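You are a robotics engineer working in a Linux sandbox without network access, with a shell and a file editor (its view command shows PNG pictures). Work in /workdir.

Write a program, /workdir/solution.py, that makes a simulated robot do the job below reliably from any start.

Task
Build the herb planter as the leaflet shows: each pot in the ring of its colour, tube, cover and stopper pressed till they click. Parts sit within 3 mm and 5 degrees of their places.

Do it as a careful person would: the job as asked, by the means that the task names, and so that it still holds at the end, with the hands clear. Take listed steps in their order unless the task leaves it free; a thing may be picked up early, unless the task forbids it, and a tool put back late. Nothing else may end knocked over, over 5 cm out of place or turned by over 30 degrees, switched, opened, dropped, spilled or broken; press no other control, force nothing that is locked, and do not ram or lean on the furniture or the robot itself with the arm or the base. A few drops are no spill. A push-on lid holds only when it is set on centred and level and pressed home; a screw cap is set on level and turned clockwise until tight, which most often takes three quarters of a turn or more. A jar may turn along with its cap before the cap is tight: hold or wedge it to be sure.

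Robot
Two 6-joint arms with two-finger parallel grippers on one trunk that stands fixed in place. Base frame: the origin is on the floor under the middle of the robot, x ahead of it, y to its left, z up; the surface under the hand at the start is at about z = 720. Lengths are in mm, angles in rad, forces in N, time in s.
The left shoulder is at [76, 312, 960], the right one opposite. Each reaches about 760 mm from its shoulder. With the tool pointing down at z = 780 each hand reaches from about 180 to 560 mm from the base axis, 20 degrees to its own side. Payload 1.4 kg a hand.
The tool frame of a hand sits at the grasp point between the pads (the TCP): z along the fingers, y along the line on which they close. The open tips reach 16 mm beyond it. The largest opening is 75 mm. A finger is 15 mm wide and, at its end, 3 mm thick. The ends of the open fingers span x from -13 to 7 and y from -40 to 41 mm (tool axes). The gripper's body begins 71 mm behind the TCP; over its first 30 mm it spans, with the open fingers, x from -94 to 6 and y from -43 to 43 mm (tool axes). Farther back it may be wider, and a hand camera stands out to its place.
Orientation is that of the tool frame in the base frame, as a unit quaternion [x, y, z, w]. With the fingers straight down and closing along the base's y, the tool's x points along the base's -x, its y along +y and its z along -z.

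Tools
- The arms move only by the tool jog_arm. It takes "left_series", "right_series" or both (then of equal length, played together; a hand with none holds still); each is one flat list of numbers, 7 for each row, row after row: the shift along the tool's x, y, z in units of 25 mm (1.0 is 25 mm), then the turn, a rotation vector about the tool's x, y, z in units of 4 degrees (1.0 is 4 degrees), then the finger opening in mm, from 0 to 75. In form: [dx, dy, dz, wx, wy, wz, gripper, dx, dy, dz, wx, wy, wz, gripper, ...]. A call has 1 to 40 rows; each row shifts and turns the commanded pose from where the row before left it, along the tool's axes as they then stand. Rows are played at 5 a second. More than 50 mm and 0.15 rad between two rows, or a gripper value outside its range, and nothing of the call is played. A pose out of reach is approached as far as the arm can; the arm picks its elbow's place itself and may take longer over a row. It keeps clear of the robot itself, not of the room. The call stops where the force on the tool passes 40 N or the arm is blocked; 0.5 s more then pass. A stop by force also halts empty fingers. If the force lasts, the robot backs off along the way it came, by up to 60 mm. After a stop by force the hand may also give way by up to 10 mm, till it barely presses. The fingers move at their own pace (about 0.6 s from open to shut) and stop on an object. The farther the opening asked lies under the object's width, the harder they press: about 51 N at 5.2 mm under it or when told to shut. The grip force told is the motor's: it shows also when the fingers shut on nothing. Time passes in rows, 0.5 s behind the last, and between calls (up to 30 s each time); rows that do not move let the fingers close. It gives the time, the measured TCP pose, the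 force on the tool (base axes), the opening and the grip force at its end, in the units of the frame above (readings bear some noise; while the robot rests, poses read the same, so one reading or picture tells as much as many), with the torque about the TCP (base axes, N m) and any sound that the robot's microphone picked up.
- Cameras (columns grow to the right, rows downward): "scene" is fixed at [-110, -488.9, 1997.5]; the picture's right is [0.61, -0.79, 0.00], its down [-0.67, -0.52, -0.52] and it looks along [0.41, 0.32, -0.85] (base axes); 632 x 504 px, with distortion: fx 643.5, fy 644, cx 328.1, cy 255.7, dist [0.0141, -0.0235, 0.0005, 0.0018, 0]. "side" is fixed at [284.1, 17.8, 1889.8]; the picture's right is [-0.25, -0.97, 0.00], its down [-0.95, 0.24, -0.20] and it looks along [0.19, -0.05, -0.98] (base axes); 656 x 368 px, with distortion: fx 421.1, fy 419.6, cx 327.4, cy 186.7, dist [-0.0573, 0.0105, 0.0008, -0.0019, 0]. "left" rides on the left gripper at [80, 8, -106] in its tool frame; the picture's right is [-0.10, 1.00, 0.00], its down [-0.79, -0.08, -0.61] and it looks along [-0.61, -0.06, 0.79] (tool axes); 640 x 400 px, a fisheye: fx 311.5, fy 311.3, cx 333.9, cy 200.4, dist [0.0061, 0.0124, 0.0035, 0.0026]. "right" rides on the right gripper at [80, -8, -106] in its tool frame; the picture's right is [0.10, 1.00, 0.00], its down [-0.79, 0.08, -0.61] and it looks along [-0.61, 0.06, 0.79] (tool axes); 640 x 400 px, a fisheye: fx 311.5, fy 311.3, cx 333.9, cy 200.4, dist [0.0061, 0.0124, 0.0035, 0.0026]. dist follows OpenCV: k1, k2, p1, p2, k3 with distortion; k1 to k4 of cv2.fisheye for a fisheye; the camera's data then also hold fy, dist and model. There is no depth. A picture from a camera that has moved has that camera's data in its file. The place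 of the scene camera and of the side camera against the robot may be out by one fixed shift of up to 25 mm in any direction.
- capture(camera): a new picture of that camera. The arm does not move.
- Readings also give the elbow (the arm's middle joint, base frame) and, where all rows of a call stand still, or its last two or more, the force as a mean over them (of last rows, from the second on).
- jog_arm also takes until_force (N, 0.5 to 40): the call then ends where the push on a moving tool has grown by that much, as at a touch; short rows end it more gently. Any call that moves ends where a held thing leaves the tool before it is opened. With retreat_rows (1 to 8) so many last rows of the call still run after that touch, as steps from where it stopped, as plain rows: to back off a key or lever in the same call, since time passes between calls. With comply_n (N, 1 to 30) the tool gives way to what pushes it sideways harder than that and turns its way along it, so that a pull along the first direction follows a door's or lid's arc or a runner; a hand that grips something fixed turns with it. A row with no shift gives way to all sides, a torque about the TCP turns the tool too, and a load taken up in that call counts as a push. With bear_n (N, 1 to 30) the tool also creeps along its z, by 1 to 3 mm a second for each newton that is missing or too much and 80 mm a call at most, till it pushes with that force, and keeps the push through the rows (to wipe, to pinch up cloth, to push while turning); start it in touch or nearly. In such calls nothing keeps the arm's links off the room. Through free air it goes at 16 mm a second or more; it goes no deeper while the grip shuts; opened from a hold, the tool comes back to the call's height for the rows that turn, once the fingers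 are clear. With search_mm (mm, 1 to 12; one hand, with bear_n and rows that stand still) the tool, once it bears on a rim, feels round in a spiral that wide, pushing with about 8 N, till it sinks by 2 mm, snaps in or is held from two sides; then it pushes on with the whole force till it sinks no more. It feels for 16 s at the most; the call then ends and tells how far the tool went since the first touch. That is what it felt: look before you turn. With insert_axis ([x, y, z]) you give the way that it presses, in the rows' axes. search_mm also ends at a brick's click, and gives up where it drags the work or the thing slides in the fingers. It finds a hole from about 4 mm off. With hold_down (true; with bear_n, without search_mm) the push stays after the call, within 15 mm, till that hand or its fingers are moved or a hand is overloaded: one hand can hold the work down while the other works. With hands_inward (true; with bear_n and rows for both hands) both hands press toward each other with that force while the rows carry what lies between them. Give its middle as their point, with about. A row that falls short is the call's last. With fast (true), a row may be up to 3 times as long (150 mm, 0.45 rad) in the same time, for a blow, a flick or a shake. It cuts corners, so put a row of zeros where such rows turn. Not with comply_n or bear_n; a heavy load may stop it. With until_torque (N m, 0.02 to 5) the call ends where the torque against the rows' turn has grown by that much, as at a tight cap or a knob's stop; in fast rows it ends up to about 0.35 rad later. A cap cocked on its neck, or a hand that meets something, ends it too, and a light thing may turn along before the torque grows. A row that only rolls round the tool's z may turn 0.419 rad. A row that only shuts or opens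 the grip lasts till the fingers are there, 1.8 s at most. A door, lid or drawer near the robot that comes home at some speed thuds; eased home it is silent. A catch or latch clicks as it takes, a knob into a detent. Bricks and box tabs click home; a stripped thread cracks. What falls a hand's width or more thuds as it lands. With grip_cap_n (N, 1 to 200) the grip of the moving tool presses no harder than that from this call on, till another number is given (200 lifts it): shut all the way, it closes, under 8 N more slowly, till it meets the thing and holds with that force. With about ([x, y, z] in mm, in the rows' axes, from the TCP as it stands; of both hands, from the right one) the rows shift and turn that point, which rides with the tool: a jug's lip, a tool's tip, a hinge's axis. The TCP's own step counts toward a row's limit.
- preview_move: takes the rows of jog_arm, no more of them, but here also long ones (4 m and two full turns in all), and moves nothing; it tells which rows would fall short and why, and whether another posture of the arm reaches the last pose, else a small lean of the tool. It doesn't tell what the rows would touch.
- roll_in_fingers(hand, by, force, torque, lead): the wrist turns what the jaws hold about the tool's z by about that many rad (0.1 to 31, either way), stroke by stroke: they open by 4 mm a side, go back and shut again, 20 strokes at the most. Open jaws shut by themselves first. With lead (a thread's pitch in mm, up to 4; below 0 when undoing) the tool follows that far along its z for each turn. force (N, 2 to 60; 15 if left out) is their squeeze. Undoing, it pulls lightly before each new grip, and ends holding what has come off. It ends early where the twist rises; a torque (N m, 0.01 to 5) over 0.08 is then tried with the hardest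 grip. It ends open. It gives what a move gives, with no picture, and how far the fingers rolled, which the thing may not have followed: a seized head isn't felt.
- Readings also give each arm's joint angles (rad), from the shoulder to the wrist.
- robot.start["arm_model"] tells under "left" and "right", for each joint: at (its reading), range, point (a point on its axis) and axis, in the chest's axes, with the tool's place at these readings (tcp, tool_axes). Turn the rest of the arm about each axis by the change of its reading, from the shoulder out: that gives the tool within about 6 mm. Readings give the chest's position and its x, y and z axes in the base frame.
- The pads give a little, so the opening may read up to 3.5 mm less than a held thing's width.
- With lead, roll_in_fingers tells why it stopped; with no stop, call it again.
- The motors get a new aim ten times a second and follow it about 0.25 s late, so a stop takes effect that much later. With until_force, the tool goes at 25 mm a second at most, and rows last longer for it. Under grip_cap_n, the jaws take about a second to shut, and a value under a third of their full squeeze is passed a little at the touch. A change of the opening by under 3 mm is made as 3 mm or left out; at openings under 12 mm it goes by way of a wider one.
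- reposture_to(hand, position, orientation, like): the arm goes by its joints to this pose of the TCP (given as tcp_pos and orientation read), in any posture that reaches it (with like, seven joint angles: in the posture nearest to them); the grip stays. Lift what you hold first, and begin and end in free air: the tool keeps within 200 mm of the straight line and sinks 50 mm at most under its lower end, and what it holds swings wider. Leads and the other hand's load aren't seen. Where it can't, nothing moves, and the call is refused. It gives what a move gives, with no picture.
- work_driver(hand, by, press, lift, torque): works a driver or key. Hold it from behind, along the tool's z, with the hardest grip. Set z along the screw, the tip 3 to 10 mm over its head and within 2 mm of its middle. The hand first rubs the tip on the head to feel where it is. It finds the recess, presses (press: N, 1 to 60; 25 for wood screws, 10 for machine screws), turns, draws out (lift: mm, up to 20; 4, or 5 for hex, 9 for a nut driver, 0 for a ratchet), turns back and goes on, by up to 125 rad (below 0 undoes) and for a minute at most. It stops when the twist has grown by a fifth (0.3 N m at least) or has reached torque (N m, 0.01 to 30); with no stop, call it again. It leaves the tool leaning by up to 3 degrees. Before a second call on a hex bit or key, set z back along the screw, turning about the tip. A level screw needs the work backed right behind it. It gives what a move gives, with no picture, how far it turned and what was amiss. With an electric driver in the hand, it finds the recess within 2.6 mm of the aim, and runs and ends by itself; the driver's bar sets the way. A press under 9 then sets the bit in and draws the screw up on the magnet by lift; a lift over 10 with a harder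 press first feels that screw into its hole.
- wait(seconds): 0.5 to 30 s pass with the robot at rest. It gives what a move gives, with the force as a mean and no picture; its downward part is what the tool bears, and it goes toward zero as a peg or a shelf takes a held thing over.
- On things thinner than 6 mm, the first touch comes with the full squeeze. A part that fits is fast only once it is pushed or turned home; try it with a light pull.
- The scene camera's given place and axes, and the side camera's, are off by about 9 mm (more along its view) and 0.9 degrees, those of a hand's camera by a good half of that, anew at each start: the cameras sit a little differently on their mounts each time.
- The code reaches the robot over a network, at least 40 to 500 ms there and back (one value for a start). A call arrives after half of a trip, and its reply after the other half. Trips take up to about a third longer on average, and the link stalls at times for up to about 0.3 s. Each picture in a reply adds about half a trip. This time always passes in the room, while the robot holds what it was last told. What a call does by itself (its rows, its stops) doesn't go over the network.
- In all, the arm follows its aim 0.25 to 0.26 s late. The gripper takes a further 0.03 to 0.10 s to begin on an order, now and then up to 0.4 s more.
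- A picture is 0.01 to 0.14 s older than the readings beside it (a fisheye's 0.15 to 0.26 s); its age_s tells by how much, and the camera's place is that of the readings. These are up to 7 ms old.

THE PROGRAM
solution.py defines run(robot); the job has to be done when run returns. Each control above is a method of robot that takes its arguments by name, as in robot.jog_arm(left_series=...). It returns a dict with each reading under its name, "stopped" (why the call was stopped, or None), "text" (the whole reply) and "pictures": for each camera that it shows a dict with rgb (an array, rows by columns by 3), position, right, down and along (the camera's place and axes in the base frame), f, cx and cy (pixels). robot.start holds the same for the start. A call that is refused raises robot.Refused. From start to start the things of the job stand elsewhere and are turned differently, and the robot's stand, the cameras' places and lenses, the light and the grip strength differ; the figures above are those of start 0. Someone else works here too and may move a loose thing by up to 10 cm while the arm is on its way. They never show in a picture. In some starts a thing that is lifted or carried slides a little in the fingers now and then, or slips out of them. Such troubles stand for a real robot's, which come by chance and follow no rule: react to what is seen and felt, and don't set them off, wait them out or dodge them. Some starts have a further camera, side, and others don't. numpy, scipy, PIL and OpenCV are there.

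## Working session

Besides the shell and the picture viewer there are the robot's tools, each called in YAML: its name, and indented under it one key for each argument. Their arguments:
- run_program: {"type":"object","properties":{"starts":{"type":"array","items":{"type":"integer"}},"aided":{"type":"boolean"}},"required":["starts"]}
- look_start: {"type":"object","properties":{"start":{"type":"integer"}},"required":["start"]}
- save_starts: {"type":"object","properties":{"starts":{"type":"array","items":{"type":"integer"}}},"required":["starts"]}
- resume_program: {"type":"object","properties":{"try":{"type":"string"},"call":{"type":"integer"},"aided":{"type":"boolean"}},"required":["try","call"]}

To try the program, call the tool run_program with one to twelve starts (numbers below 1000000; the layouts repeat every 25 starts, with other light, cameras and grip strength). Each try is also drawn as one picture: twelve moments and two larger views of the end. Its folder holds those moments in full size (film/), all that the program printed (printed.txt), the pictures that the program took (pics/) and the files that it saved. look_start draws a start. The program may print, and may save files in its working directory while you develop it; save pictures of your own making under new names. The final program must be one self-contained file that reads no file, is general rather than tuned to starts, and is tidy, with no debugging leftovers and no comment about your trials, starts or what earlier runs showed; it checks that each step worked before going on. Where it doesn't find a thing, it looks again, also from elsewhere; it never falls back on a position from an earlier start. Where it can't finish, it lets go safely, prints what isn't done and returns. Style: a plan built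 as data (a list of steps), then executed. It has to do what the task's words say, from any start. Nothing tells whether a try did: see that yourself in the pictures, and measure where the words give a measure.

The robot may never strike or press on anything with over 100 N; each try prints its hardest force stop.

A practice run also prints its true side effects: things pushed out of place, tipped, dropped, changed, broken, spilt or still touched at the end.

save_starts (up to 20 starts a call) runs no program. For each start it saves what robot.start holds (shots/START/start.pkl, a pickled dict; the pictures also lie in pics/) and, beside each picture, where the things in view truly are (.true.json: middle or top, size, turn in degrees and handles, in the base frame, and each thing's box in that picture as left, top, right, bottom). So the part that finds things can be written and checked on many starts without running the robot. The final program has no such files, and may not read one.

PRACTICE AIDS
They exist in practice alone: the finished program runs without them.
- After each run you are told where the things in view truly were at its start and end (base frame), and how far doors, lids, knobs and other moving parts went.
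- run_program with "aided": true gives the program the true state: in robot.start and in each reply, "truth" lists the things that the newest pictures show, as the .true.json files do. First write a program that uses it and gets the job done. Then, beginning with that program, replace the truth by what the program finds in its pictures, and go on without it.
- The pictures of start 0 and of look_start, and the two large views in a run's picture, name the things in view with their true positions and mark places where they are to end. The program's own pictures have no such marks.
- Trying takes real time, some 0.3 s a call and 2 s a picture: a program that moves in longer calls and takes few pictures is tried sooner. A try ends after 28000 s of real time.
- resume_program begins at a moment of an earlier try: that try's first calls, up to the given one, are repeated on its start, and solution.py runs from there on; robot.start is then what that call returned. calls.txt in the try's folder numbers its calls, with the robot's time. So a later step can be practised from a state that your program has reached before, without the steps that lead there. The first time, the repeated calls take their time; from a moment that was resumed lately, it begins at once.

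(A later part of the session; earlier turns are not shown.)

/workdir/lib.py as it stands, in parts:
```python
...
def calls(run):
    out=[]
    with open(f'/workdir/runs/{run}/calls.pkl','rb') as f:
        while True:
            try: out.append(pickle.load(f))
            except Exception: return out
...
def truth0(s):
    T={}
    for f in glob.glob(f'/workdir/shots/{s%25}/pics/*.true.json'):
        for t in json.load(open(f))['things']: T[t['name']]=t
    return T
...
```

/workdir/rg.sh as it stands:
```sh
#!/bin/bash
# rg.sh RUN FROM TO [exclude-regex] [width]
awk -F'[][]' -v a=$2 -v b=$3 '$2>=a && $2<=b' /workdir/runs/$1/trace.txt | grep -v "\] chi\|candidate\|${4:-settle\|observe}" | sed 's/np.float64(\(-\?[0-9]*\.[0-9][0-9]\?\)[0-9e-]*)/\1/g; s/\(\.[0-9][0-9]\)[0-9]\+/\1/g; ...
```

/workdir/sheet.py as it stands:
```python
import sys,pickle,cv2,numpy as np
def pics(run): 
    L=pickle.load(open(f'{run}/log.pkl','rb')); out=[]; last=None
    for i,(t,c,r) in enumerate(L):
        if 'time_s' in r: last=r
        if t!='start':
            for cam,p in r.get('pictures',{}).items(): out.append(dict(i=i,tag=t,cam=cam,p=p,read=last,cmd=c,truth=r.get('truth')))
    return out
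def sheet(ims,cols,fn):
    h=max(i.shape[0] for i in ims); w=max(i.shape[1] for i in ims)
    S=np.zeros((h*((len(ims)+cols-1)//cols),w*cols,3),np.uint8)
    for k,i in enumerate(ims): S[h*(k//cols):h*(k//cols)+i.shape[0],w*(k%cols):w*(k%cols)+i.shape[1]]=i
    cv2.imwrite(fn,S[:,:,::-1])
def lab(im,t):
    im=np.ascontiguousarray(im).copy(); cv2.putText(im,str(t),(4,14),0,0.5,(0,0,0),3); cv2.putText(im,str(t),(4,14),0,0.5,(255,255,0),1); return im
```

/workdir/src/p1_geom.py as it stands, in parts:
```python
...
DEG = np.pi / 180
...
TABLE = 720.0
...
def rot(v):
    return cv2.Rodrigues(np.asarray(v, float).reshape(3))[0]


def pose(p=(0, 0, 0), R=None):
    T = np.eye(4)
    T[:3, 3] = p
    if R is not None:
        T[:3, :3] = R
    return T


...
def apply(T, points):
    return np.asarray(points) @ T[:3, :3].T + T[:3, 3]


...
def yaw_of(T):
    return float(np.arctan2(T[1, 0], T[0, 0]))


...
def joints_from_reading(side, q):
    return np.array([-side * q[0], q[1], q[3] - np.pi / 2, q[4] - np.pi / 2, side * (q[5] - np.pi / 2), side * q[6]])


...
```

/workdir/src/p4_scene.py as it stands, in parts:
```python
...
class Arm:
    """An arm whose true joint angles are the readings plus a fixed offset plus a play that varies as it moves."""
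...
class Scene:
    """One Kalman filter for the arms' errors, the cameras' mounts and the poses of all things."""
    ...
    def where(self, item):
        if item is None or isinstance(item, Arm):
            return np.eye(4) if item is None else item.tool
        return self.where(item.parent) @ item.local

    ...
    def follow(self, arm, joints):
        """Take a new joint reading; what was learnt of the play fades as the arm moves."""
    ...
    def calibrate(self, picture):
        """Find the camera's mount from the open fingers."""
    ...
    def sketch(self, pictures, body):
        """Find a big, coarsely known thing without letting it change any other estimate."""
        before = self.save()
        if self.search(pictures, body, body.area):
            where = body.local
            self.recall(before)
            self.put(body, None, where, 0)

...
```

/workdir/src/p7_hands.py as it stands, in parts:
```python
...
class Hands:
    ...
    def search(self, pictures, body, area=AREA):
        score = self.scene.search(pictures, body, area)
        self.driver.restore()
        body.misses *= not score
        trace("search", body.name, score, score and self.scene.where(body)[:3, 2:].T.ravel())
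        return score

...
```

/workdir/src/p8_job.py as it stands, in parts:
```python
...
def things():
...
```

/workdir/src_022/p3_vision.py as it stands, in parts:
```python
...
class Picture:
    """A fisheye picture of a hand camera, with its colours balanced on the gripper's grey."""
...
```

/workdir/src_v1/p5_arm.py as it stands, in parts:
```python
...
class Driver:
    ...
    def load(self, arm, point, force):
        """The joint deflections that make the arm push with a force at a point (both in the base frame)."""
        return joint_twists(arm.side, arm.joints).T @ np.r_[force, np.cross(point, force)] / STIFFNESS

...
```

run_program:
  starts: [2,3,8,10,13,14,23,11]
  aided: true

```text
start 2: the program ran to its end; ended at 1498 s after 1072 calls; force stops 0; side effects: none; picture: runs/025_start2/film.png
truly, at the start (base frame, mm): teal planter middle [544.0, -7.0, 755.0], turned -90.0 degrees; planter deck middle [372.0, -290.0, 751.0], turned -90.0 degrees; basil pot middle [536.0, 255.0, 778.0], turned 154.0 degrees; purple basil pot middle [307.0, 180.0, 777.0], turned -100.0 degrees; oregano pot middle [353.0, 371.0, 776.0], turned -174.0 degrees; level float middle [532.0, -299.0, 779.0], turned -90.0 degrees; gauge tube middle [530.0, -368.0, 745.0], turned 119.0 degrees; gauge cover middle [480.0, -250.0, 747.0], turned -107.0 degrees; filler stopper middle [619.0, 156.0, 733.0], turned -28.0 degrees; herb pot board middle [439.0, 286.0, 725.0], turned -91.0 degrees; planter parts board middle [452.0, -290.0, 734.0], turned -90.0 degrees
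truly, at the end (base frame, mm): teal planter middle [394.0, -3.0, 755.0], turned -89.0 degrees; planter deck middle [394.0, -3.0, 803.0], turned -90.0 degrees; basil pot middle [378.0, 44.0, 800.0], turned -14.0 degrees; purple basil pot middle [378.0, -22.0, 799.0], turned -140.0 degrees; oregano pot middle [379.0, -90.0, 798.0], turned -173.0 degrees; level float middle [416.0, 97.0, 790.0], turned -92.0 degrees; gauge tube middle [416.0, 97.0, 780.0], turned 78.0 degrees; gauge cover middle [416.0, 97.0, 838.0], turned 167.0 degrees; filler stopper middle [366.0, 96.0, 800.0], turned -36.0 degrees; herb pot board middle [439.0, 286.0, 725.0], turned -91.0 degrees; planter parts board middle [452.0, -290.0, 734.0], turned -90.0 degrees; red towel middle [499.0, 552.0, 742.0], its own corners [[456.0, 447.0, 746.0], [588.0, 487.0, 723.0], [509.0, 514.0, 780.0], [400.0, 659.0, 723.0]], 19% lying open
press the stopper in: the stopper is not between the fingers
press the stopper in: the left arm was stopped on its way
press the stopper in: the right arm cannot reach
press the tube in: the tube is not before the fingers
stand the float in the tube: the deck is not where it was
stand the float in the tube: the deck is not where it was
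The planter is built.

start 3: the program ran to its end; ended at 1028 s after 725 calls; force stops 0; side effects: none; picture: runs/025_start3/film.png
truly, at the start (base frame, mm): teal planter middle [565.0, 0.0, 755.0], turned -90.0 degrees; planter deck middle [349.0, -377.0, 751.0], turned -128.0 degrees; basil pot middle [528.0, 302.0, 778.0], turned 72.0 degrees; purple basil pot middle [394.0, 230.0, 777.0], turned -99.0 degrees; oregano pot middle [624.0, 295.0, 776.0], turned 91.0 degrees; level float middle [515.0, -314.0, 779.0], turned -96.0 degrees; gauge tube middle [535.0, -365.0, 745.0], turned -107.0 degrees; gauge cover middle [416.0, -175.0, 747.0], turned -13.0 degrees; filler stopper middle [571.0, 194.0, 741.0], turned -81.0 degrees; herb pot board middle [470.0, 282.0, 725.0], turned -88.0 degrees; planter parts board middle [436.0, -295.0, 734.0], turned -96.0 degrees; red towel middle [499.0, 552.0, 742.0], its own corners [[456.0, 447.0, 746.0], [587.0, 487.0, 723.0], [509.0, 514.0, 780.0], [400.0, 660.0, 723.0]], 19% lying open
truly, at the end (base frame, mm): teal planter middle [387.0, -3.0, 755.0], turned -92.0 degrees; planter deck middle [387.0, -3.0, 803.0], turned -92.0 degrees; basil pot middle [373.0, 44.0, 800.0], turned -36.0 degrees; purple basil pot middle [371.0, -23.0, 799.0], turned 167.0 degrees; oregano pot middle [368.0, -88.0, 798.0], turned 86.0 degrees; level float middle [412.0, 97.0, 790.0], turned -65.0 degrees; gauge tube middle [412.0, 96.0, 780.0], turned -151.0 degrees; gauge cover middle [412.0, 96.0, 838.0], turned 110.0 degrees; filler stopper middle [362.0, 98.0, 800.0], turned -157.0 degrees; planter parts board middle [436.0, -295.0, 734.0], turned -96.0 degrees; herb pot board middle [470.0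, 282.0, 725.0], turned -88.0 degrees; red towel middle [499.0, 552.0, 742.0], its own corners [[456.0, 447.0, 746.0], [587.0, 487.0, 723.0], [509.0, 514.0, 780.0], [400.0, 660.0, 723.0]], 19% lying open
The planter is built.

start 8: the program ran to its end; ended at 1236 s after 782 calls; force stops 0; side effects: none; picture: runs/025_start8/film.png
truly, at the start (base frame, mm): teal planter middle [565.0, 0.0, 755.0], turned -90.0 degrees; planter deck middle [321.0, -317.0, 751.0], turned -79.0 degrees; basil pot middle [531.0, 178.0, 778.0], turned 119.0 degrees; purple basil pot middle [426.0, 164.0, 777.0], turned 95.0 degrees; oregano pot middle [347.0, 106.0, 747.0], turned 9.0 degrees; level float middle [525.0, -295.0, 779.0], turned -84.0 degrees; gauge tube middle [509.0, -379.0, 745.0], turned 144.0 degrees; gauge cover middle [440.0, -289.0, 747.0], turned -38.0 degrees; filler stopper middle [367.0, 220.0, 741.0], turned 117.0 degrees; herb pot board middle [431.0, 289.0, 725.0], turned -91.0 degrees; planter parts board middle [444.0, -293.0, 734.0], turned -84.0 degrees
truly, at the end (base frame, mm): teal planter middle [376.0, -15.0, 755.0], turned -92.0 degrees; planter deck middle [377.0, -15.0, 803.0], turned -92.0 degrees; basil pot middle [362.0, 34.0, 800.0], turned -4.0 degrees; purple basil pot middle [361.0, -33.0, 799.0], turned 90.0 degrees; oregano pot middle [357.0, -100.0, 798.0], turned 87.0 degrees; level float middle [402.0, 84.0, 790.0], turned -35.0 degrees; gauge tube middle [402.0, 84.0, 780.0], turned 89.0 degrees; gauge cover middle [402.0, 84.0, 838.0], turned 76.0 degrees; filler stopper middle [352.0, 86.0, 800.0], turned -34.0 degrees; herb pot board middle [431.0, 289.0, 725.0], turned -91.0 degrees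; planter parts board middle [444.0, -293.0, 734.0], turned -84.0 degrees; red towel middle [499.0, 552.0, 742.0], its own corners [[456.0, 447.0, 746.0], [588.0, 487.0, 723.0], [509.0, 514.0, 780.0], [400.0, 659.0, 723.0]], 19% lying open
set the yellow pot in its ring: the left arm was stopped on its way
set the yellow pot in its ring: the left arm was stopped on its way
set the yellow pot in its ring: the left arm was stopped on its way
set the yellow pot in its ring: the left arm was stopped on its way
The planter is built.

start 10: the program ran to its end; ended at 1751 s after 1102 calls; force stops 0; side effects: pl cover on the floor; picture: runs/025_start10/film.png
truly, at the start (base frame, mm): teal planter middle [546.0, -49.0, 755.0], turned -83.0 degrees; planter deck middle [375.0, -388.0, 751.0], turned 81.0 degrees; basil pot middle [296.0, 216.0, 778.0], turned -118.0 degrees; purple basil pot middle [483.0, 165.0, 777.0], turned -28.0 degrees; oregano pot middle [384.0, 319.0, 776.0], turned 113.0 degrees; level float middle [528.0, -370.0, 779.0], turned -96.0 degrees; gauge tube middle [539.0, -420.0, 745.0], turned 73.0 degrees; gauge cover middle [477.0, -442.0, 747.0], turned 56.0 degrees; filler stopper middle [458.0, 296.0, 741.0], turned 148.0 degrees; planter parts board middle [449.0, -352.0, 734.0], turned -96.0 degrees; herb pot board middle [438.0, 236.0, 725.0], turned -90.0 degrees
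truly, at the end (base frame, mm): teal planter middle [382.0, -41.0, 755.0], turned -91.0 degrees; planter deck middle [382.0, -42.0, 803.0], turned -91.0 degrees; basil pot middle [296.0, 216.0, 778.0], turned -118.0 degrees; purple basil pot middle [483.0, 165.0, 777.0], turned -28.0 degrees; oregano pot middle [384.0, 319.0, 776.0], turned 113.0 degrees; level float middle [406.0, 58.0, 790.0], turned -20.0 degrees; gauge tube middle [406.0, 58.0, 780.0], turned 89.0 degrees; gauge cover middle [385.0, -397.0, 17.0], turned 127.0 degrees; filler stopper middle [356.0, 59.0, 800.0], turned 11.0 degrees; planter parts board middle [449.0, -352.0, 734.0], turned -96.0 degrees; herb pot board middle [438.0, 236.0, 725.0], turned -90.0 degrees; red towel middle [499.0, 502.0, 742.0], its own corners [[456.0, 397.0, 746.0], [588.0, 437.0, 723.0], [509.0, 464.0, 780.0], [400.0, 609.0, 723.0]], 19% lying open
press the stopper in: the left arm was stopped on its way
press the stopper in: the right arm was stopped on its way
stand the float in the tube: the deck is not where it was
stand the float in the tube: the deck is not where it was
press the cover on: the cover is not to be seen
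press the cover on: the cover is not to be seen
press the cover on: the cover is not to be seen
press the cover on: the cover is not to be seen
press the cover on: the cover is not to be seen
press the cover on: the cover is not to be seen
Not done: press the cover on; set the orange pot in its ring; set the purple pot in its ring; set the yellow pot in its ring; check that the deck still lies flat; check that the pots still sit

start 13: the program ran to its end; ended at 1389 s after 883 calls; force stops 0; side effects: none; picture: runs/025_start13/film.png
truly, at the start (base frame, mm): teal planter middle [515.0, 0.0, 755.0], turned -90.0 degrees; planter deck middle [270.0, -291.0, 751.0], turned 76.0 degrees; basil pot middle [415.0, 156.0, 778.0], turned 180.0 degrees; purple basil pot middle [650.0, 233.0, 746.0], turned -80.0 degrees; oregano pot middle [307.0, 220.0, 776.0], turned 180.0 degrees; level float middle [468.0, -311.0, 779.0], turned -96.0 degrees; gauge tube middle [513.0, -183.0, 744.0], turned 62.0 degrees; gauge cover middle [484.0, -363.0, 747.0], turned -164.0 degrees; filler stopper middle [338.0, 319.0, 741.0], turned 51.0 degrees; herb pot board middle [413.0, 281.0, 725.0], turned -88.0 degrees; planter parts board middle [390.0, -292.0, 734.0], turned -96.0 degrees; red towel middle [449.0, 552.0, 742.0], its own corners [[406.0, 447.0, 746.0], [538.0, 487.0, 723.0], [459.0, 514.0, 780.0], [350.0, 660.0, 723.0]], 19% lying open
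truly, at the end (base frame, mm): teal planter middle [381.0, -6.0, 755.0], turned -92.0 degrees; planter deck middle [382.0, -6.0, 803.0], turned -92.0 degrees; basil pot middle [367.0, 42.0, 800.0], turned -17.0 degrees; purple basil pot middle [364.0, -24.0, 799.0], turned -119.0 degrees; oregano pot middle [362.0, -90.0, 798.0], turned 107.0 degrees; level float middle [407.0, 93.0, 790.0], turned -53.0 degrees; gauge tube middle [407.0, 93.0, 780.0], turned 60.0 degrees; gauge cover middle [407.0, 93.0, 838.0], turned 58.0 degrees; filler stopper middle [357.0, 95.0, 800.0], turned 22.0 degrees; herb pot board middle [413.0, 281.0, 725.0], turned -88.0 degrees; planter parts board middle [427.0, -298.0, 734.0], turned -91.0 degrees; red towel middle [449.0, 552.0, 742.0], its own corners [[406.0, 447.0, 746.0], [538.0, 487.0, 723.0], [459.0, 514.0, 780.0], [350.0, 660.0, 723.0]], 19% lying open
press the cover on: the cover has moved
The planter is built.

start 14: the program ran to its end; ended at 233 s after 148 calls; force stops 0; side effects: none; picture: runs/025_start14/film.png
truly, at the start (base frame, mm): teal planter middle [515.0, -50.0, 755.0], turned -90.0 degrees; planter deck middle [263.0, -396.0, 750.0], turned 94.0 degrees; basil pot middle [470.0, 201.0, 778.0], turned 169.0 degrees; purple basil pot middle [331.0, 312.0, 777.0], turned 61.0 degrees; oregano pot middle [623.0, 328.0, 746.0], turned -98.0 degrees; level float middle [469.0, -343.0, 779.0], turned -86.0 degrees; gauge tube middle [508.0, -292.0, 745.0], turned 164.0 degrees; gauge cover middle [283.0, -231.0, 747.0], turned -38.0 degrees; filler stopper middle [344.0, 166.0, 741.0], turned 141.0 degrees; herb pot board middle [405.0, 240.0, 725.0], turned -90.0 degrees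; planter parts board middle [388.0, -339.0, 734.0], turned -86.0 degrees; red towel middle [449.0, 502.0, 742.0], its own corners [[406.0, 397.0, 746.0], [538.0, 437.0, 723.0], [459.0, 464.0, 780.0], [350.0, 610.0, 723.0]], 19% lying open
truly, at the end (base frame, mm): teal planter middle [396.0, -44.0, 755.0], turned -92.0 degrees; planter deck middle [263.0, -396.0, 750.0], turned 94.0 degrees; basil pot middle [470.0, 201.0, 778.0], turned 169.0 degrees; purple basil pot middle [331.0, 312.0, 777.0], turned 61.0 degrees; oregano pot middle [623.0, 328.0, 746.0], turned -98.0 degrees; level float middle [469.0, -343.0, 779.0], turned -86.0 degrees; gauge tube middle [508.0, -292.0, 745.0], turned 164.0 degrees; gauge cover middle [283.0, -231.0, 747.0], turned -38.0 degrees; filler stopper middle [344.0, 166.0, 741.0], turned 141.0 degrees; planter parts board middle [388.0, -339.0, 734.0], turned -86.0 degrees; herb pot board middle [405.0, 240.0, 725.0], turned -90.0 degrees; red towel middle [449.0, 502.0, 742.0], its own corners [[406.0, 397.0, 746.0], [538.0, 437.0, 723.0], [459.0, 464.0, 780.0], [350.0, 610.0, 723.0]], 19% lying open
lay the deck into the planter: the right arm was stopped on its way
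lay the deck into the planter: the right arm has no clear path
lay the deck into the planter: the right arm was stopped on its way
lay the deck into the planter: the right arm has no clear path
lay the deck into the planter: the right arm was stopped on its way
lay the deck into the planter: the right arm has no clear path
Not done: lay the deck into the planter; press the stopper in; press the tube in; stand the float in the tube; press the cover on; set the orange pot in its ring; set the purple pot in its ring; set the yellow pot in its ring; check that the deck still lies flat; check that the pots still sit

start 23: the program ran to its end; ended at 1508 s after 1030 calls; force stops 0; side effects: none; picture: runs/025_start23/film.png
truly, at the start (base frame, mm): teal planter middle [540.0, -3.0, 755.0], turned -97.0 degrees; planter deck middle [381.0, -222.0, 751.0], turned -179.0 degrees; basil pot middle [367.0, 343.0, 778.0], turned 102.0 degrees; purple basil pot middle [561.0, 381.0, 777.0], turned -64.0 degrees; oregano pot middle [661.0, 322.0, 747.0], turned 89.0 degrees; level float middle [521.0, -311.0, 779.0], turned -91.0 degrees; gauge tube middle [456.0, -363.0, 745.0], turned 85.0 degrees; gauge cover middle [566.0, -250.0, 747.0], turned -5.0 degrees; filler stopper middle [494.0, 222.0, 741.0], turned -152.0 degrees; herb pot board middle [451.0, 283.0, 725.0], turned -89.0 degrees; planter parts board middle [441.0, -300.0, 734.0], turned -91.0 degrees; red towel middle [499.0, 552.0, 742.0], its own corners [[456.0, 447.0, 746.0], [588.0, 487.0, 723.0], [509.0, 514.0, 780.0], [400.0, 659.0, 723.0]], 19% lying open
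truly, at the end (base frame, mm): teal planter middle [394.0, -2.0, 755.0], turned -90.0 degrees; planter deck middle [394.0, -3.0, 803.0], turned -90.0 degrees; basil pot middle [378.0, 45.0, 800.0], turned -109.0 degrees; purple basil pot middle [378.0, -22.0, 799.0], turned 162.0 degrees; oregano pot middle [377.0, -89.0, 798.0], turned -3.0 degrees; level float middle [417.0, 98.0, 790.0], turned 8.0 degrees; gauge tube middle [417.0, 97.0, 780.0], turned 132.0 degrees; gauge cover middle [417.0, 97.0, 838.0], turned 165.0 degrees; filler stopper middle [367.0, 98.0, 800.0], turned 1.0 degrees; herb pot board middle [451.0, 283.0, 725.0], turned -89.0 degrees; planter parts board middle [441.0, -300.0, 734.0], turned -91.0 degrees; red towel middle [499.0, 552.0, 742.0], its own corners [[456.0, 447.0, 746.0], [588.0, 487.0, 723.0], [509.0, 514.0, 780.0], [400.0, 659.0, 723.0]], 19% lying open
draw the planter near: the grip on the planter failed
stand the float in the tube: the deck is not where it was
press the cover on: the right arm was stopped on its way
press the cover on: the cover has moved
The planter is built.

start 11: the program ran to its end; ended at 1186 s after 838 calls; force stops 0; side effects: none; picture: runs/025_start11/film.png
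truly, at the start (base frame, mm): teal planter middle [515.0, -12.0, 755.0], turned -89.0 degrees; planter deck middle [351.0, -325.0, 751.0], turned -80.0 degrees; basil pot middle [687.0, 237.0, 747.0], turned 80.0 degrees; purple basil pot middle [547.0, 213.0, 777.0], turned 85.0 degrees; oregano pot middle [391.0, 108.0, 746.0], turned -166.0 degrees; level float middle [524.0, -320.0, 779.0], turned -85.0 degrees; gauge tube middle [535.0, -368.0, 745.0], turned -46.0 degrees; gauge cover middle [590.0, -379.0, 747.0], turned 144.0 degrees; filler stopper middle [531.0, 329.0, 741.0], turned -93.0 degrees; herb pot board middle [455.0, 290.0, 725.0], turned -90.0 degrees; planter parts board middle [444.0, -318.0, 734.0], turned -85.0 degrees; red towel middle [499.0, 552.0, 742.0], its own corners [[456.0, 447.0, 746.0], [588.0, 487.0, 723.0], [509.0, 514.0, 780.0], [400.0, 659.0, 723.0]], 19% lying open
truly, at the end (base frame, mm): teal planter middle [383.0, -29.0, 755.0], turned -91.0 degrees; planter deck middle [383.0, -30.0, 803.0], turned -92.0 degrees; basil pot middle [369.0, 18.0, 800.0], turned 163.0 degrees; purple basil pot middle [366.0, -48.0, 799.0], turned 40.0 degrees; oregano pot middle [364.0, -116.0, 798.0], turned -96.0 degrees; level float middle [408.0, 70.0, 790.0], turned -65.0 degrees; gauge tube middle [408.0, 69.0, 780.0], turned 164.0 degrees; gauge cover middle [408.0, 69.0, 838.0], turned 173.0 degrees; filler stopper middle [358.0, 71.0, 800.0], turned 56.0 degrees; planter parts board middle [444.0, -318.0, 734.0], turned -85.0 degrees; herb pot board middle [455.0, 290.0, 725.0], turned -90.0 degrees; red towel middle [499.0, 552.0, 742.0], its own corners [[456.0, 447.0, 746.0], [588.0, 487.0, 723.0], [509.0, 514.0, 780.0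], [400.0, 659.0, 723.0]], 19% lying open
draw the planter near: the planter is not before the fingers
The planter is built.
```

```bash
cd /workdir; python sm.py 025 | sed 's/arm was stopped on its wa\?/STOP/g'; cat > st.py <<'E'
# st.py RUN... : why calls were stopped
import pickle,sys,glob,re
for run in [r for a in sys.argv[1:] for r in sorted(glob.glob('/workdir/runs/'+a+('*' if '_' not in a else '')))]:
    f=open(run+'/calls.pkl','rb'); i=-1
    try:
        while True:
            k,a,r=pickle.load(f); i+=1; t=r.get('text','')
            m=re.search(r'(left|right) hand out of reach.*?\((.*?)\)',t)
            if k!='start' and (m or r.get('stopped')):
                h='left' if 'left_series' in a else 'right'
                print(run[-11:],i,h,len(a.get(h+'_series',[]))//7,r.get('stopped') or '',m[2] if m else '',[round(x) for x in r[h+'_tcp_pos']],r[h+'_joint angles'])
    except EOFError: pass
E
python st.py 025
```

```text
025_start10 find@42 | draw@76 | deck@137 fr p1 | stopper@230 fl !167:left STOP !177:right STOP p2 | tube@368 fr <250 thud, thud None> H p4 | float@526 fr !415:deck is not where it was !455:deck is not where it was p4 | end@1102 !621:cover is not to be seen !716:cover is not to be seen !812:cover is not to be seen !908:cover is not to be seen !1004:cover is not to be seen !1101:cover is not to be seen | time 2368 cpu 164
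025_start11 find@42 | draw@159 !122:fingers | deck@214 fr p1 | stopper@276 fl p1 | tube@390 fr H p2 | float@458 fr p1 | cover@560 fr H p2 | orange@669 fl H p1 | purple@722 fl p1 | yellow@799 fl H p1 | chk@811 | chk@837 | end@838 | time 1865 cpu 136
025_start13 find@42 | draw@95 | deck@159 fr p1 | stopper@222 fl p1 | tube@325 fr H p1 | float@445 fr p5 | cover@631 fr !490:cover has moved fr H p3 | orange@682 fl p1 | purple@793 fl H p1 | yellow@849 fl p1 | chk@857 | chk@882 | end@883 | time 2223 cpu 125
025_start14 find@42 | draw@76 | end@148 fr !90:right STOP fr !100:right arm has no clear path fr !113:right STOP fr !123:right arm has no clear path fr !137:right STOP fr !147:right arm has no clear path | time 444 cpu 74
025_start2 find@42 | draw@81 | deck@199 fr p3 | stopper@487 fl !251:fingers fl <266 None stopped in row 9 (left hand): the arm was blo> !267:left STOP fl fl H !375:right arm cannot reach H p3 | tube@600 fr !500:fingers fr H p1 | float@747 fr !647:deck is not where it was !675:deck is not where it was p3 | cover@878 fr H p3 | orange@931 fl p1 | purple@982 fl p1 | yellow@1034 fl p1 | chk@1046 | chk@1071 | end@1072 | time 2366 cpu 155
025_start23 find@42 | draw@141 !90:planter failed | deck@215 fr p1 | stopper@292 fl p2 | tube@411 fr H p3 | float@522 fr !471:deck is not where it was p1 | cover@706 fr <548 left tool> !549:right STOP fr H !617:cover has moved H p2 | orange@761 fl p1 | purple@818 fl p2 | yellow@995 fl fl H p1 | chk@1004 | chk@1029 | end@1030 | time 2321 cpu 141
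025_start3 find@42 | draw@85 | deck@143 fr p1 | stopper@213 fl p1 | tube@327 fr H p1 | float@404 fr p2 | cover@509 fr H p2 | orange@575 fl p1 | purple@633 fl p1 | yellow@689 fl p1 | chk@698 | chk@724 | end@725 | time 1644 cpu 107
025_start8 find@42 | draw@134 | deck@205 fr p1 | stopper@279 fl p2 | tube@384 fr H p2 | float@448 fr p1 | cover@548 fr H p3 | orange@616 fl p1 | purple@668 fl p1 | yellow@746 fl !734:left STOP !738:left STOP !741:left STOP !744:left STOP p1 | chk@755 | chk@781 | end@782 | time 1899 cpu 117
025_start10 166 left 2  row 1: the arm would meet the other arm; short by 13.0 mm and 0.017 rad [359, 60, 855] [0.773, 0.66, 0.0, 1.456, 1.08, 1.595, -0.864]
025_start10 176 right 15  row 15: the arm would meet the other arm; short by 8.0 mm and 0.052 rad [381, -101, 871] [0.274, 0.473, 0.0, 1.806, 0.855, 0.658, -1.492]
025_start14 89 right 4  row 1: the arm would meet the robot's body; short by 10.0 mm and 0.017 rad [207, -402, 819] [-0.878, -0.054, 0.0, 2.592, 0.541, 1.433, 0.621]
025_start14 112 right 4  row 1: the arm would meet the robot's body; short by 13.0 mm and 0.035 rad [207, -403, 821] [-0.878, -0.08, 0.0, 2.602, 0.538, 1.442, 0.627]
025_start14 136 right 4  row 1: the arm would meet the robot's body; short by 9.0 mm and 0.017 rad [210, -406, 821] [-0.871, -0.066, 0.0, 2.588, 0.539, 1.447, 0.632]
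/025_start2 266 left 9 stopped in row 9 (left hand): the arm was blocked; the commanded pose is now the measured one  [610, 149, 816] [0.272, 0.892, 0.0, 1.293, 0.307, 1.625, 0.152]
025_start23 548 right 7 stopped in row 7 (right hand): the held thing left the tool; the commanded pose is now the measured one  [574, -246, 806] [0.099, 1.105, 0.0, 0.819, 1.007, 1.651, 0.382]
/025_start8 733 left 6  row 5: the arm would meet the robot's body; short by 5.0 mm and 0.0 rad [322, -105, 845] [1.223, 0.813, 0.0, 1.365, 0.808, 2.508, 1.349]
/025_start8 736 left 5  row 1: the arm would meet the robot's body; short by 19.0 mm and 0.035 rad [321, -104, 846] [1.223, 0.812, 0.0, 1.363, 0.817, 2.508, 1.356]
/025_start8 738 left 5  row 1: the arm would meet the robot's body; short by 21.0 mm and 0.035 rad [322, -104, 846] [1.225, 0.812, 0.0, 1.361, 0.817, 2.51, 1.356]
/025_start8 740 left 5  row 1: the arm would meet the robot's body; short by 22.0 mm and 0.035 rad [321, -104, 847] [1.225, 0.81, 0.0, 1.361, 0.819, 2.51, 1.358]
```

```bash
cd /workdir && ./rg.sh 025_start10 231 262 "settle" 200; cat > pv.py <<'E'
# pv.py RUN FROM TO [hand] : the program's pictures as a sheet
from lib import *
import sys
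C=calls(sys.argv[1]); ims=[lab(np.clip(255*(r['pictures'][a['camera']]['rgb']/255)**.8,0,255).astype(np.uint8),'%d %s'%(i,a['camera'])) for i,(k,a,r) in enumerate(C) if k=='capture' and int(sys.argv[2])<=i<=int(sys.argv[3]) and a['camera'].startswith((sys.argv[4:] or [''])[0])]
ims=[ims[i] for i in np.unique(np.linspace(0,len(ims)-1,min(9,len(ims))).astype(int))]
sheet(ims,3,'v/a.jpg')
E
python pv.py 025_start10 231 262
```

```text
[235] observe right {'tube': 0.85, 'float': 0.81, 'cover': 0.98}
[239] observe right {'tube': 0.95, 'float': 0.9, 'cover': 0.97}
[239] option right -1.36 [ 0.81 0. 0.59 -9.64 0. 1.15] 3.26
[239] option right -1.5 [ 0.67 0. 0.74 -7.58 0. -0.66] 3.26
[239] fetch tube right -3.10 8 [ -0.77 0.43 -0.47 0.35 0.9 0.26 0.53 0.04 -0.85 511.1 -409.95 758.59]
[243] observe right {'tube': 0.83, 'float': 0.73, 'cover': 0.89}
[246] observe right {'tube': 0.84, 'float': 0.72, 'cover': 0.91}
[250] heard/stopped thud, thud None
[256] observe right {'tube': 0.68, 'float': 0.76, 'cover': 0}
[256] take miss tube [ 5.62 4.84 -0.71]
[260] observe right {'tube': 0.75, 'float': 0.75, 'cover': 0}
[260] take miss tube [ 5.26 -1.58 -1.84]
```

View /workdir/v/a.jpg

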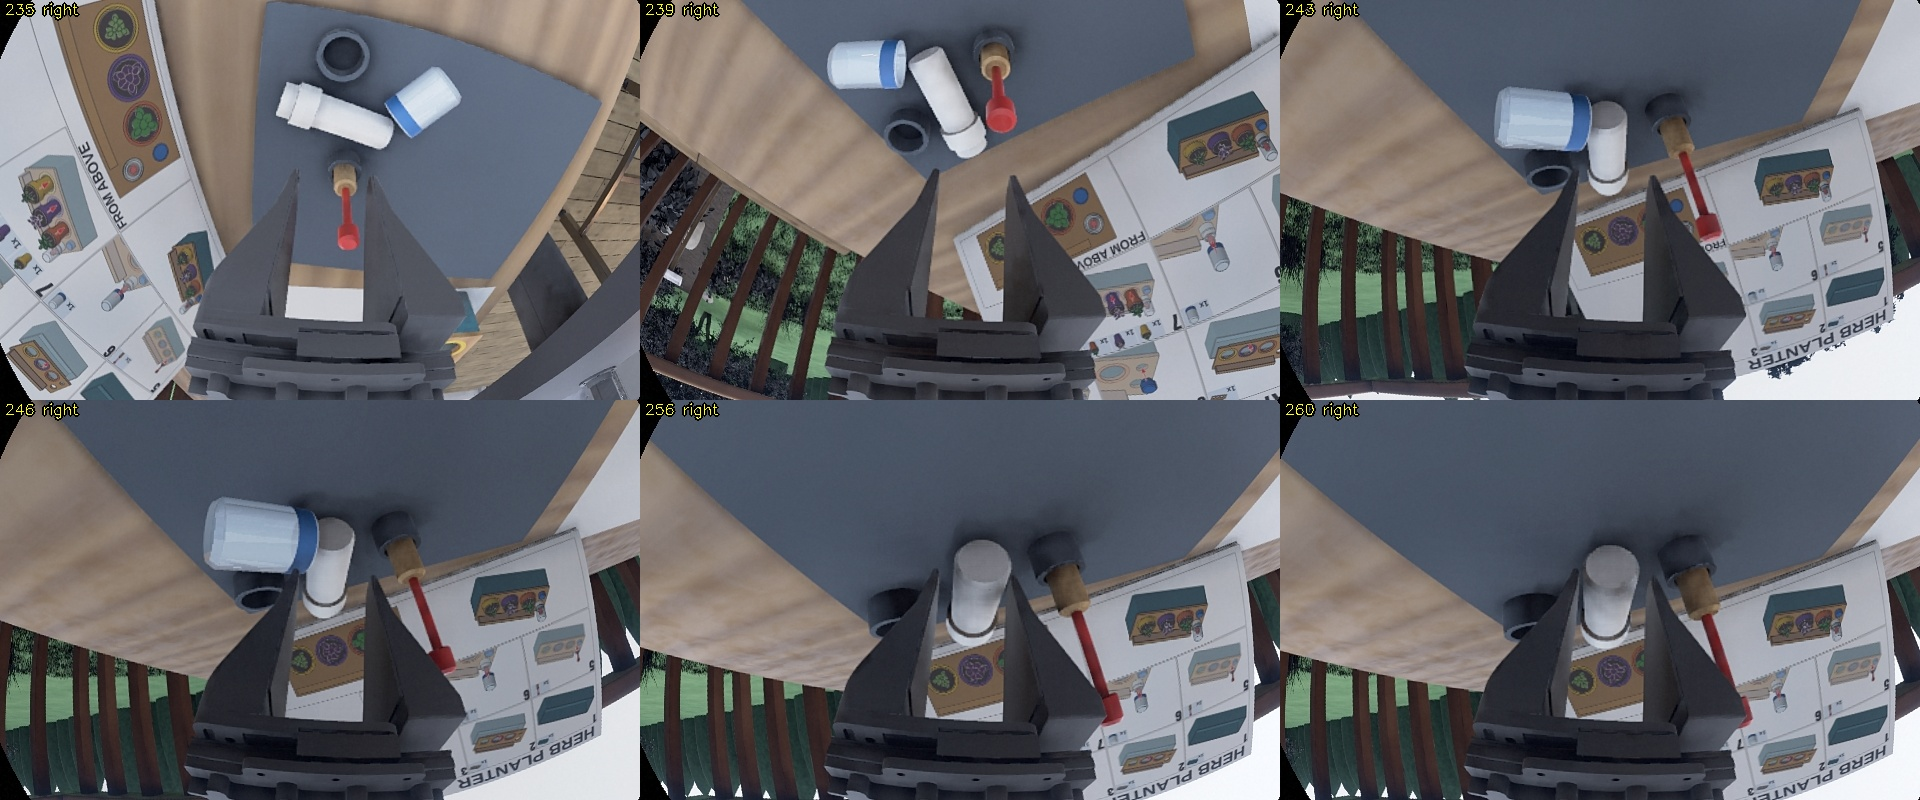

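```bash
cd /workdir && cat th.py; for s in 13 23 2; do echo == $s; python th.py 025_start$s cover tube "parts board" stopper | cut -c1-400 | head -40; done
```

```text
# th.py RUN name... : when things truly moved
from lib import *
import sys
C=calls(sys.argv[1]); last={}
for n,(k,a,r) in enumerate(C):
    for t in r.get('truth') or []:
        for name in sys.argv[2:]:
            if t['name']==TRUE[name]:
                v=np.array([*t['centre'],t['tilt']])
                if name not in last or np.abs(v-last[name]).max()>1.5: print(n,name,*v.astype(int),'yaw',int(t['yaw']),end=' | '); last[name]=v
== 13
0 tube 513 -183 744 87 yaw 62 | 0 cover 484 -363 747 90 yaw -164 | 0 stopper 338 319 741 0 yaw 51 | 0 parts board 390 -292 734 0 yaw -96 | 120 cover 485 -366 747 90 yaw -70 | 180 stopper 337 318 791 0 yaw 52 | 183 stopper 357 93 841 1 yaw 22 | 186 stopper 359 93 840 1 yaw 22 | 187 stopper 363 91 835 1 yaw 22 | 191 stopper 361 94 834 0 yaw 22 | 197 stopper 361 94 807 1 yaw 22 | 201 stopper 360 94 8
== 23
0 tube 456 -363 745 88 yaw 85 | 0 cover 566 -250 747 90 yaw -5 | 0 stopper 494 222 741 0 yaw -152 | 0 parts board 441 -300 734 0 yaw -91 | 160 cover 567 -247 747 90 yaw 78 | 244 stopper 490 222 786 1 yaw -151 | 247 stopper 357 103 836 3 yaw 1 | 248 stopper 360 100 836 2 yaw 1 | 252 stopper 365 96 829 2 yaw 0 | 256 stopper 363 95 827 1 yaw 0 | 258 stopper 363 97 826 1 yaw 0 | 260 stopper 364 99 825
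== 2
0 tube 530 -368 745 88 yaw 119 | 0 cover 480 -250 747 90 yaw -107 | 0 stopper 619 156 733 65 yaw -28 | 0 parts board 452 -290 734 0 yaw -90 | 106 cover 476 -249 746 89 yaw 170 | 311 stopper 614 157 771 66 yaw -28 | 314 stopper 407 255 790 86 yaw -60 | 315 stopper 411 254 789 85 yaw -55 | 318 stopper 412 254 757 86 yaw -58 | 319 stopper 413 254 744 86 yaw -59 | 322 stopper 415 253 744 90 yaw -91 | 
```

```bash
cd /workdir && sed -i "s/if name not in last or/if int(sys.argv[2])<=n<=int(sys.argv[3]) and (name not in last or/; s/>1.5: print/>1.5): print/; s/for name in sys.argv\[2:\]/for name in sys.argv[4:]/" th.py && python th.py 025_start13 440 540 cover; echo; python th.py 025_start13 0 900 "parts board"; echo; ./rg.sh 025_start13 446 495 "settle" 160; python th.py 025_start23 530 640 cover; echo;  ./rg.sh 025_start23 530 620 "settle\|observe" 160
```

```text
440 cover 485 -366 747 90 yaw -70 | 462 cover 492 -365 747 90 yaw -69 | 466 cover 500 -362 747 90 yaw -68 | 472 cover 508 -358 747 90 yaw -66 | 474 cover 510 -358 747 90 yaw -66 | 484 cover 518 -352 747 90 yaw -65 | 488 cover 516 -352 747 90 yaw -65 | 491 cover 514 -352 747 90 yaw -65 | 507 cover 514 -349 746 90 yaw -67 | 514 cover 517 -351 746 89 yaw -71 | 518 cover 520 -351 747 90 yaw -69 | 524 cover 526 -354 747 90 yaw -68 | 528 cover 528 -354 747 90 yaw -68 | 530 cover 529 -356 747 90 yaw -69 | 537 cover 529 -354 746 90 yaw -69 | 538 cover 526 -353 793 90 yaw -67 | 
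0 parts board 390 -292 734 0 yaw -96 | 462 parts board 395 -294 734 0 yaw -95 | 466 parts board 401 -292 734 0 yaw -94 | 472 parts board 408 -291 734 0 yaw -93 | 474 parts board 410 -291 734 0 yaw -93 | 484 parts board 415 -287 734 0 yaw -91 | 491 parts board 412 -286 734 0 yaw -92 | 514 parts board 415 -289 734 0 yaw -92 | 518 parts board 418 -291 734 0 yaw -91 | 522 parts board 420 -292 734 0 yaw -91 | 524 parts board 424 -296 734 0 yaw -91 | 528 parts board 426 -297 734 0 yaw -91 | 
[449] observe right {'cover': 0.97}
[453] observe right {'cover': 0.88}
[453] option right 1.87 [ 0.98 0. 0.21 -9.96 0. 18.35] 2.05
[453] option right 1.63 [ 0.91 0. 0.41 -8.98 0. 16.36] 2.87
[453] option right 1.51 [ 1. 0. -0. -10.5 0. 20.5] None
[453] option right 1.36 [ 0.98 0. 0.21 -9.96 0. 10.35] 3.0
[453] option right 1.22 [ 0.81 0. 0.59 -7.61 0. 14.61] 3.69
[453] option right 1.11 [ 1. 0. -0. -10.5 0. 12.5] 2.77
[453] fetch cover right -0.08 18 [ -0.76 -0.31 -0.57 -0.37 0.93 -0. 0.53 0.21 -0.82 494.98 -355.56 752.48]
[457] observe right {'cover': 0.9}
[460] observe right {'cover': 0.89}
[470] observe right {'cover': 0.81}
[470] take miss cover [-2.98 4.22 7.1 ]
[480] observe right {'cover': 0.8}
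[480] take miss cover [-5.46 2.91 5.22]
[490] observe right {'cover': 0.83}
[490] TROUBLE press the cover on the cover has moved 
[495] observe right {'cover': 0.97}
530 cover 567 -247 747 90 yaw 78 | 547 cover 568 -245 747 90 yaw 78 | 548 cover 588 -251 747 89 yaw 77 | 549 cover 588 -253 746 89 yaw 75 | 583 cover 590 -254 748 90 yaw 78 | 584 cover 594 -253 802 91 yaw 82 | 587 cover 348 -112 897 53 yaw -48 | 588 cover 351 -112 896 53 yaw -49 | 598 cover 353 -113 893 53 yaw -49 | 599 cover 358 -119 888 55 yaw -49 | 601 cover 359 -121 887 55 yaw -49 | 605 cover 360 -122 885 56 yaw -48 | 608 cover 364 -126 881 57 yaw -48 | 609 cover 369 -134 875 59 yaw -48 | 613 cover 369 -132 876 59 yaw -49 | 618 cover 356 -112 889 54 yaw -49 | 619 cover 357 -114 930 55 yaw -49 | 620 cover 356 -106 939 53 yaw -50 | 621 cover 349 -21 892 30 yaw -43 | 622 cover 351 -19 895 29 yaw -44 | 636 cover 352 -17 895 29 yaw -44 | 
[530] option right 1.87 [-0.98 0. -0.21 9.96 0. 17.65] 3.07
[530] option right 1.86 [-0.91 0. -0.41 8.98 0. 19.64] 1.63
[530] option right 1.82 [-0.98 0. -0.21 9.96 0. 25.65] 2.5
[530] option right 1.76 [-0.91 0. -0.41 8.98 0. 27.64] None
[530] option right 1.74 [-0.81 0. -0.59 7.61 0. 21.39] None
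[530] option right 1.64 [-0.81 0. -0.59 7.61 0. 29.39] None
[530] fetch cover right -0.06 18 [ -0.96 0.19 -0.21 0.19 0.98 -0. 0.21 -0.04 -0.98 571.46 -238.57 757.01]
[546] take miss cover [-0.53 -2.19 -0.27]
[547] gripped 31.7 57.9
[548] heard/stopped None stopped in row 7 (right hand): the held thing left the tool; the commanded pose is now the measured one
[549] TROUBLE press the cover on the right arm was stopped on its way 
[564] search cover 1.19 [ -0.99 0.17 0.01 608.83 -247.07 746.32]
[564] option right 1.86 [-0.91 0. -0.41 8.98 0. 19.64] 1.63
[564] option right 1.76 [-0.91 0. -0.41 8.98 0. 27.64] None
[564] option right 1.67 [-0.81 0. -0.59 7.61 0. 21.39] None
[564] option right 1.58 [-0.81 0. -0.59 7.61 0. 29.39] None
[564] option right 1.36 [-0.98 0. -0.21 9.96 0. 25.65] 2.5
[564] option right 0.79 [-0.67 0. -0.74 5.91 0. 22.81] None
[564] fetch cover right -1.14 18 [ -0.97 0.17 -0.2 0.17 0.99 0. 0.2 -0.03 -0.98 583.66 -242.67 756.52]
[582] take miss cover [ 0.76 1.8 -0.4 ]
[583] gripped 31.5 57.2
[586] in hand cover 0.93 [ 0.36 -0.1 1.34 -0. -0.03 -0. ]
[586] meeting 2.61 [ 0.08 0.86 0.5 0.95 0.08 -0.29 -0.29 0.5 -0.82 350. -110. 910. ] [ -0.93 -0.38 0.01 -0.27 0.64 -0.72 0.27 -0.67 -0.7 344.25 -90.09 915.62]
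[590] in hand cover 0.84 [-0.82 -0.03 1.34 -0. -0.01 -0. ]
[607] take miss cover [-8.24 -0.94 14.24]
[617] TROUBLE press the cover on the cover has moved 
[619] meeting 2.82 [ -0.29 0.5 0.82 0.87 0.5 0. -0.41 0.71 -0.57 350. -20. 910. ] [ -0.89 -0.43 0.14 -0.45 0.78 -0.44 0.08 -0.45 -0.89 340.51 -3.4 921.77]
```

```bash
cd /workdir && python pv.py 025_start23 586 640; cat > t6.py <<'E'
from lib import *
import sys
for run in sys.argv[1:]:
    C=calls(run)[:44]; arms=[Arm('right'),Arm('left')]; sc=Scene(arms,things()); P=[]
    for k,a,r in C:
        if 'time_s' in r:
            for arm in arms: sc.follow(arm,joints_from_reading(arm.side,r[arm.name+'_joint angles'])); arm.opening=r[arm.name+'_gripper_width']
        if k=='capture': P.append(Picture(r['pictures'][a['camera']],arms[a['camera']=='left']))
    P=P[:10]
    for p in P: sc.calibrate(p)
    def boards():
        for name,side in (("pot board",1),("parts board",-1)): sc.sketch([p for p in P if p.arm.side==side],sc[name])
    boards()
    for b in sc.bodies.values():
        if not b.fixed: sc.search(P,b,b.area)
    boards()
    T=truth0(int(run.split('start')[1])); out=[]
    t=T['planter parts board']; B=pose((*t['centre'][:2],TABLE),rot(Z*t['yaw']*DEG)); cups=np.array([[0,80,0],[93,80,0]])
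    W=sc.where(sc['parts board'])
    print(run,'cups err',(apply(W,cups)-apply(B,cups))[:,:2].ravel().round(1),'yaw',round(yaw_of(W)/DEG-t['yaw'],1),'float err',(sc.where(sc['float'])[:2,3]-T['level float']['centre'][:2]).round(1),'true float-cup',(apply(B,cups)[0,:2]-T['level float']['centre'][:2]).round(1),flush=True)
E
export OMP_NUM_THREADS=1; python t6.py 025_start13 025_start10 025_start11 025_start14 & python t6.py 025_start2 025_start23 025_start3 025_start8; wait
```

```text
025_start13 cups err [13.9  5.8 15.4  5.6] yaw 0.9 float err [19.3  5.3] true float-cup [ 1.6 10.6]
025_start2 cups err [-3.4 12.2 -0.6 12.3] yaw 1.8 float err [ 1.6 11.5] true float-cup [0. 9.]
025_start10 cups err [8.  7.8 9.9 7.6] yaw 1.2 float err [15.   3.4] true float-cup [0.6 9.6]
025_start23 cups err [-2.6  7.4 -0.8  7.4] yaw 1.1 float err [6.4 5.9] true float-cup [-0.   9.6]
025_start11 cups err [-2.7 -4.7 -3.1 -4.7] yaw -0.2 float err [ 1.7 -7.4] true float-cup [-0.3  9. ]
025_start3 cups err [ -8.6  -8.4 -10.5  -8.2] yaw -1.2 float err [-1.1 -9.1] true float-cup [ 0.6 10.6]
025_start14 cups err [-7.6 -0.  -5.4  0.1] yaw 1.4 float err [-3.7 -2.7] true float-cup [-1.2  9.6]
025_start8 cups err [ 8.9 -3.1  8.4 -3.1] yaw -0.3 float err [15.2 -2.8] true float-cup [-1.4 10.4]
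```

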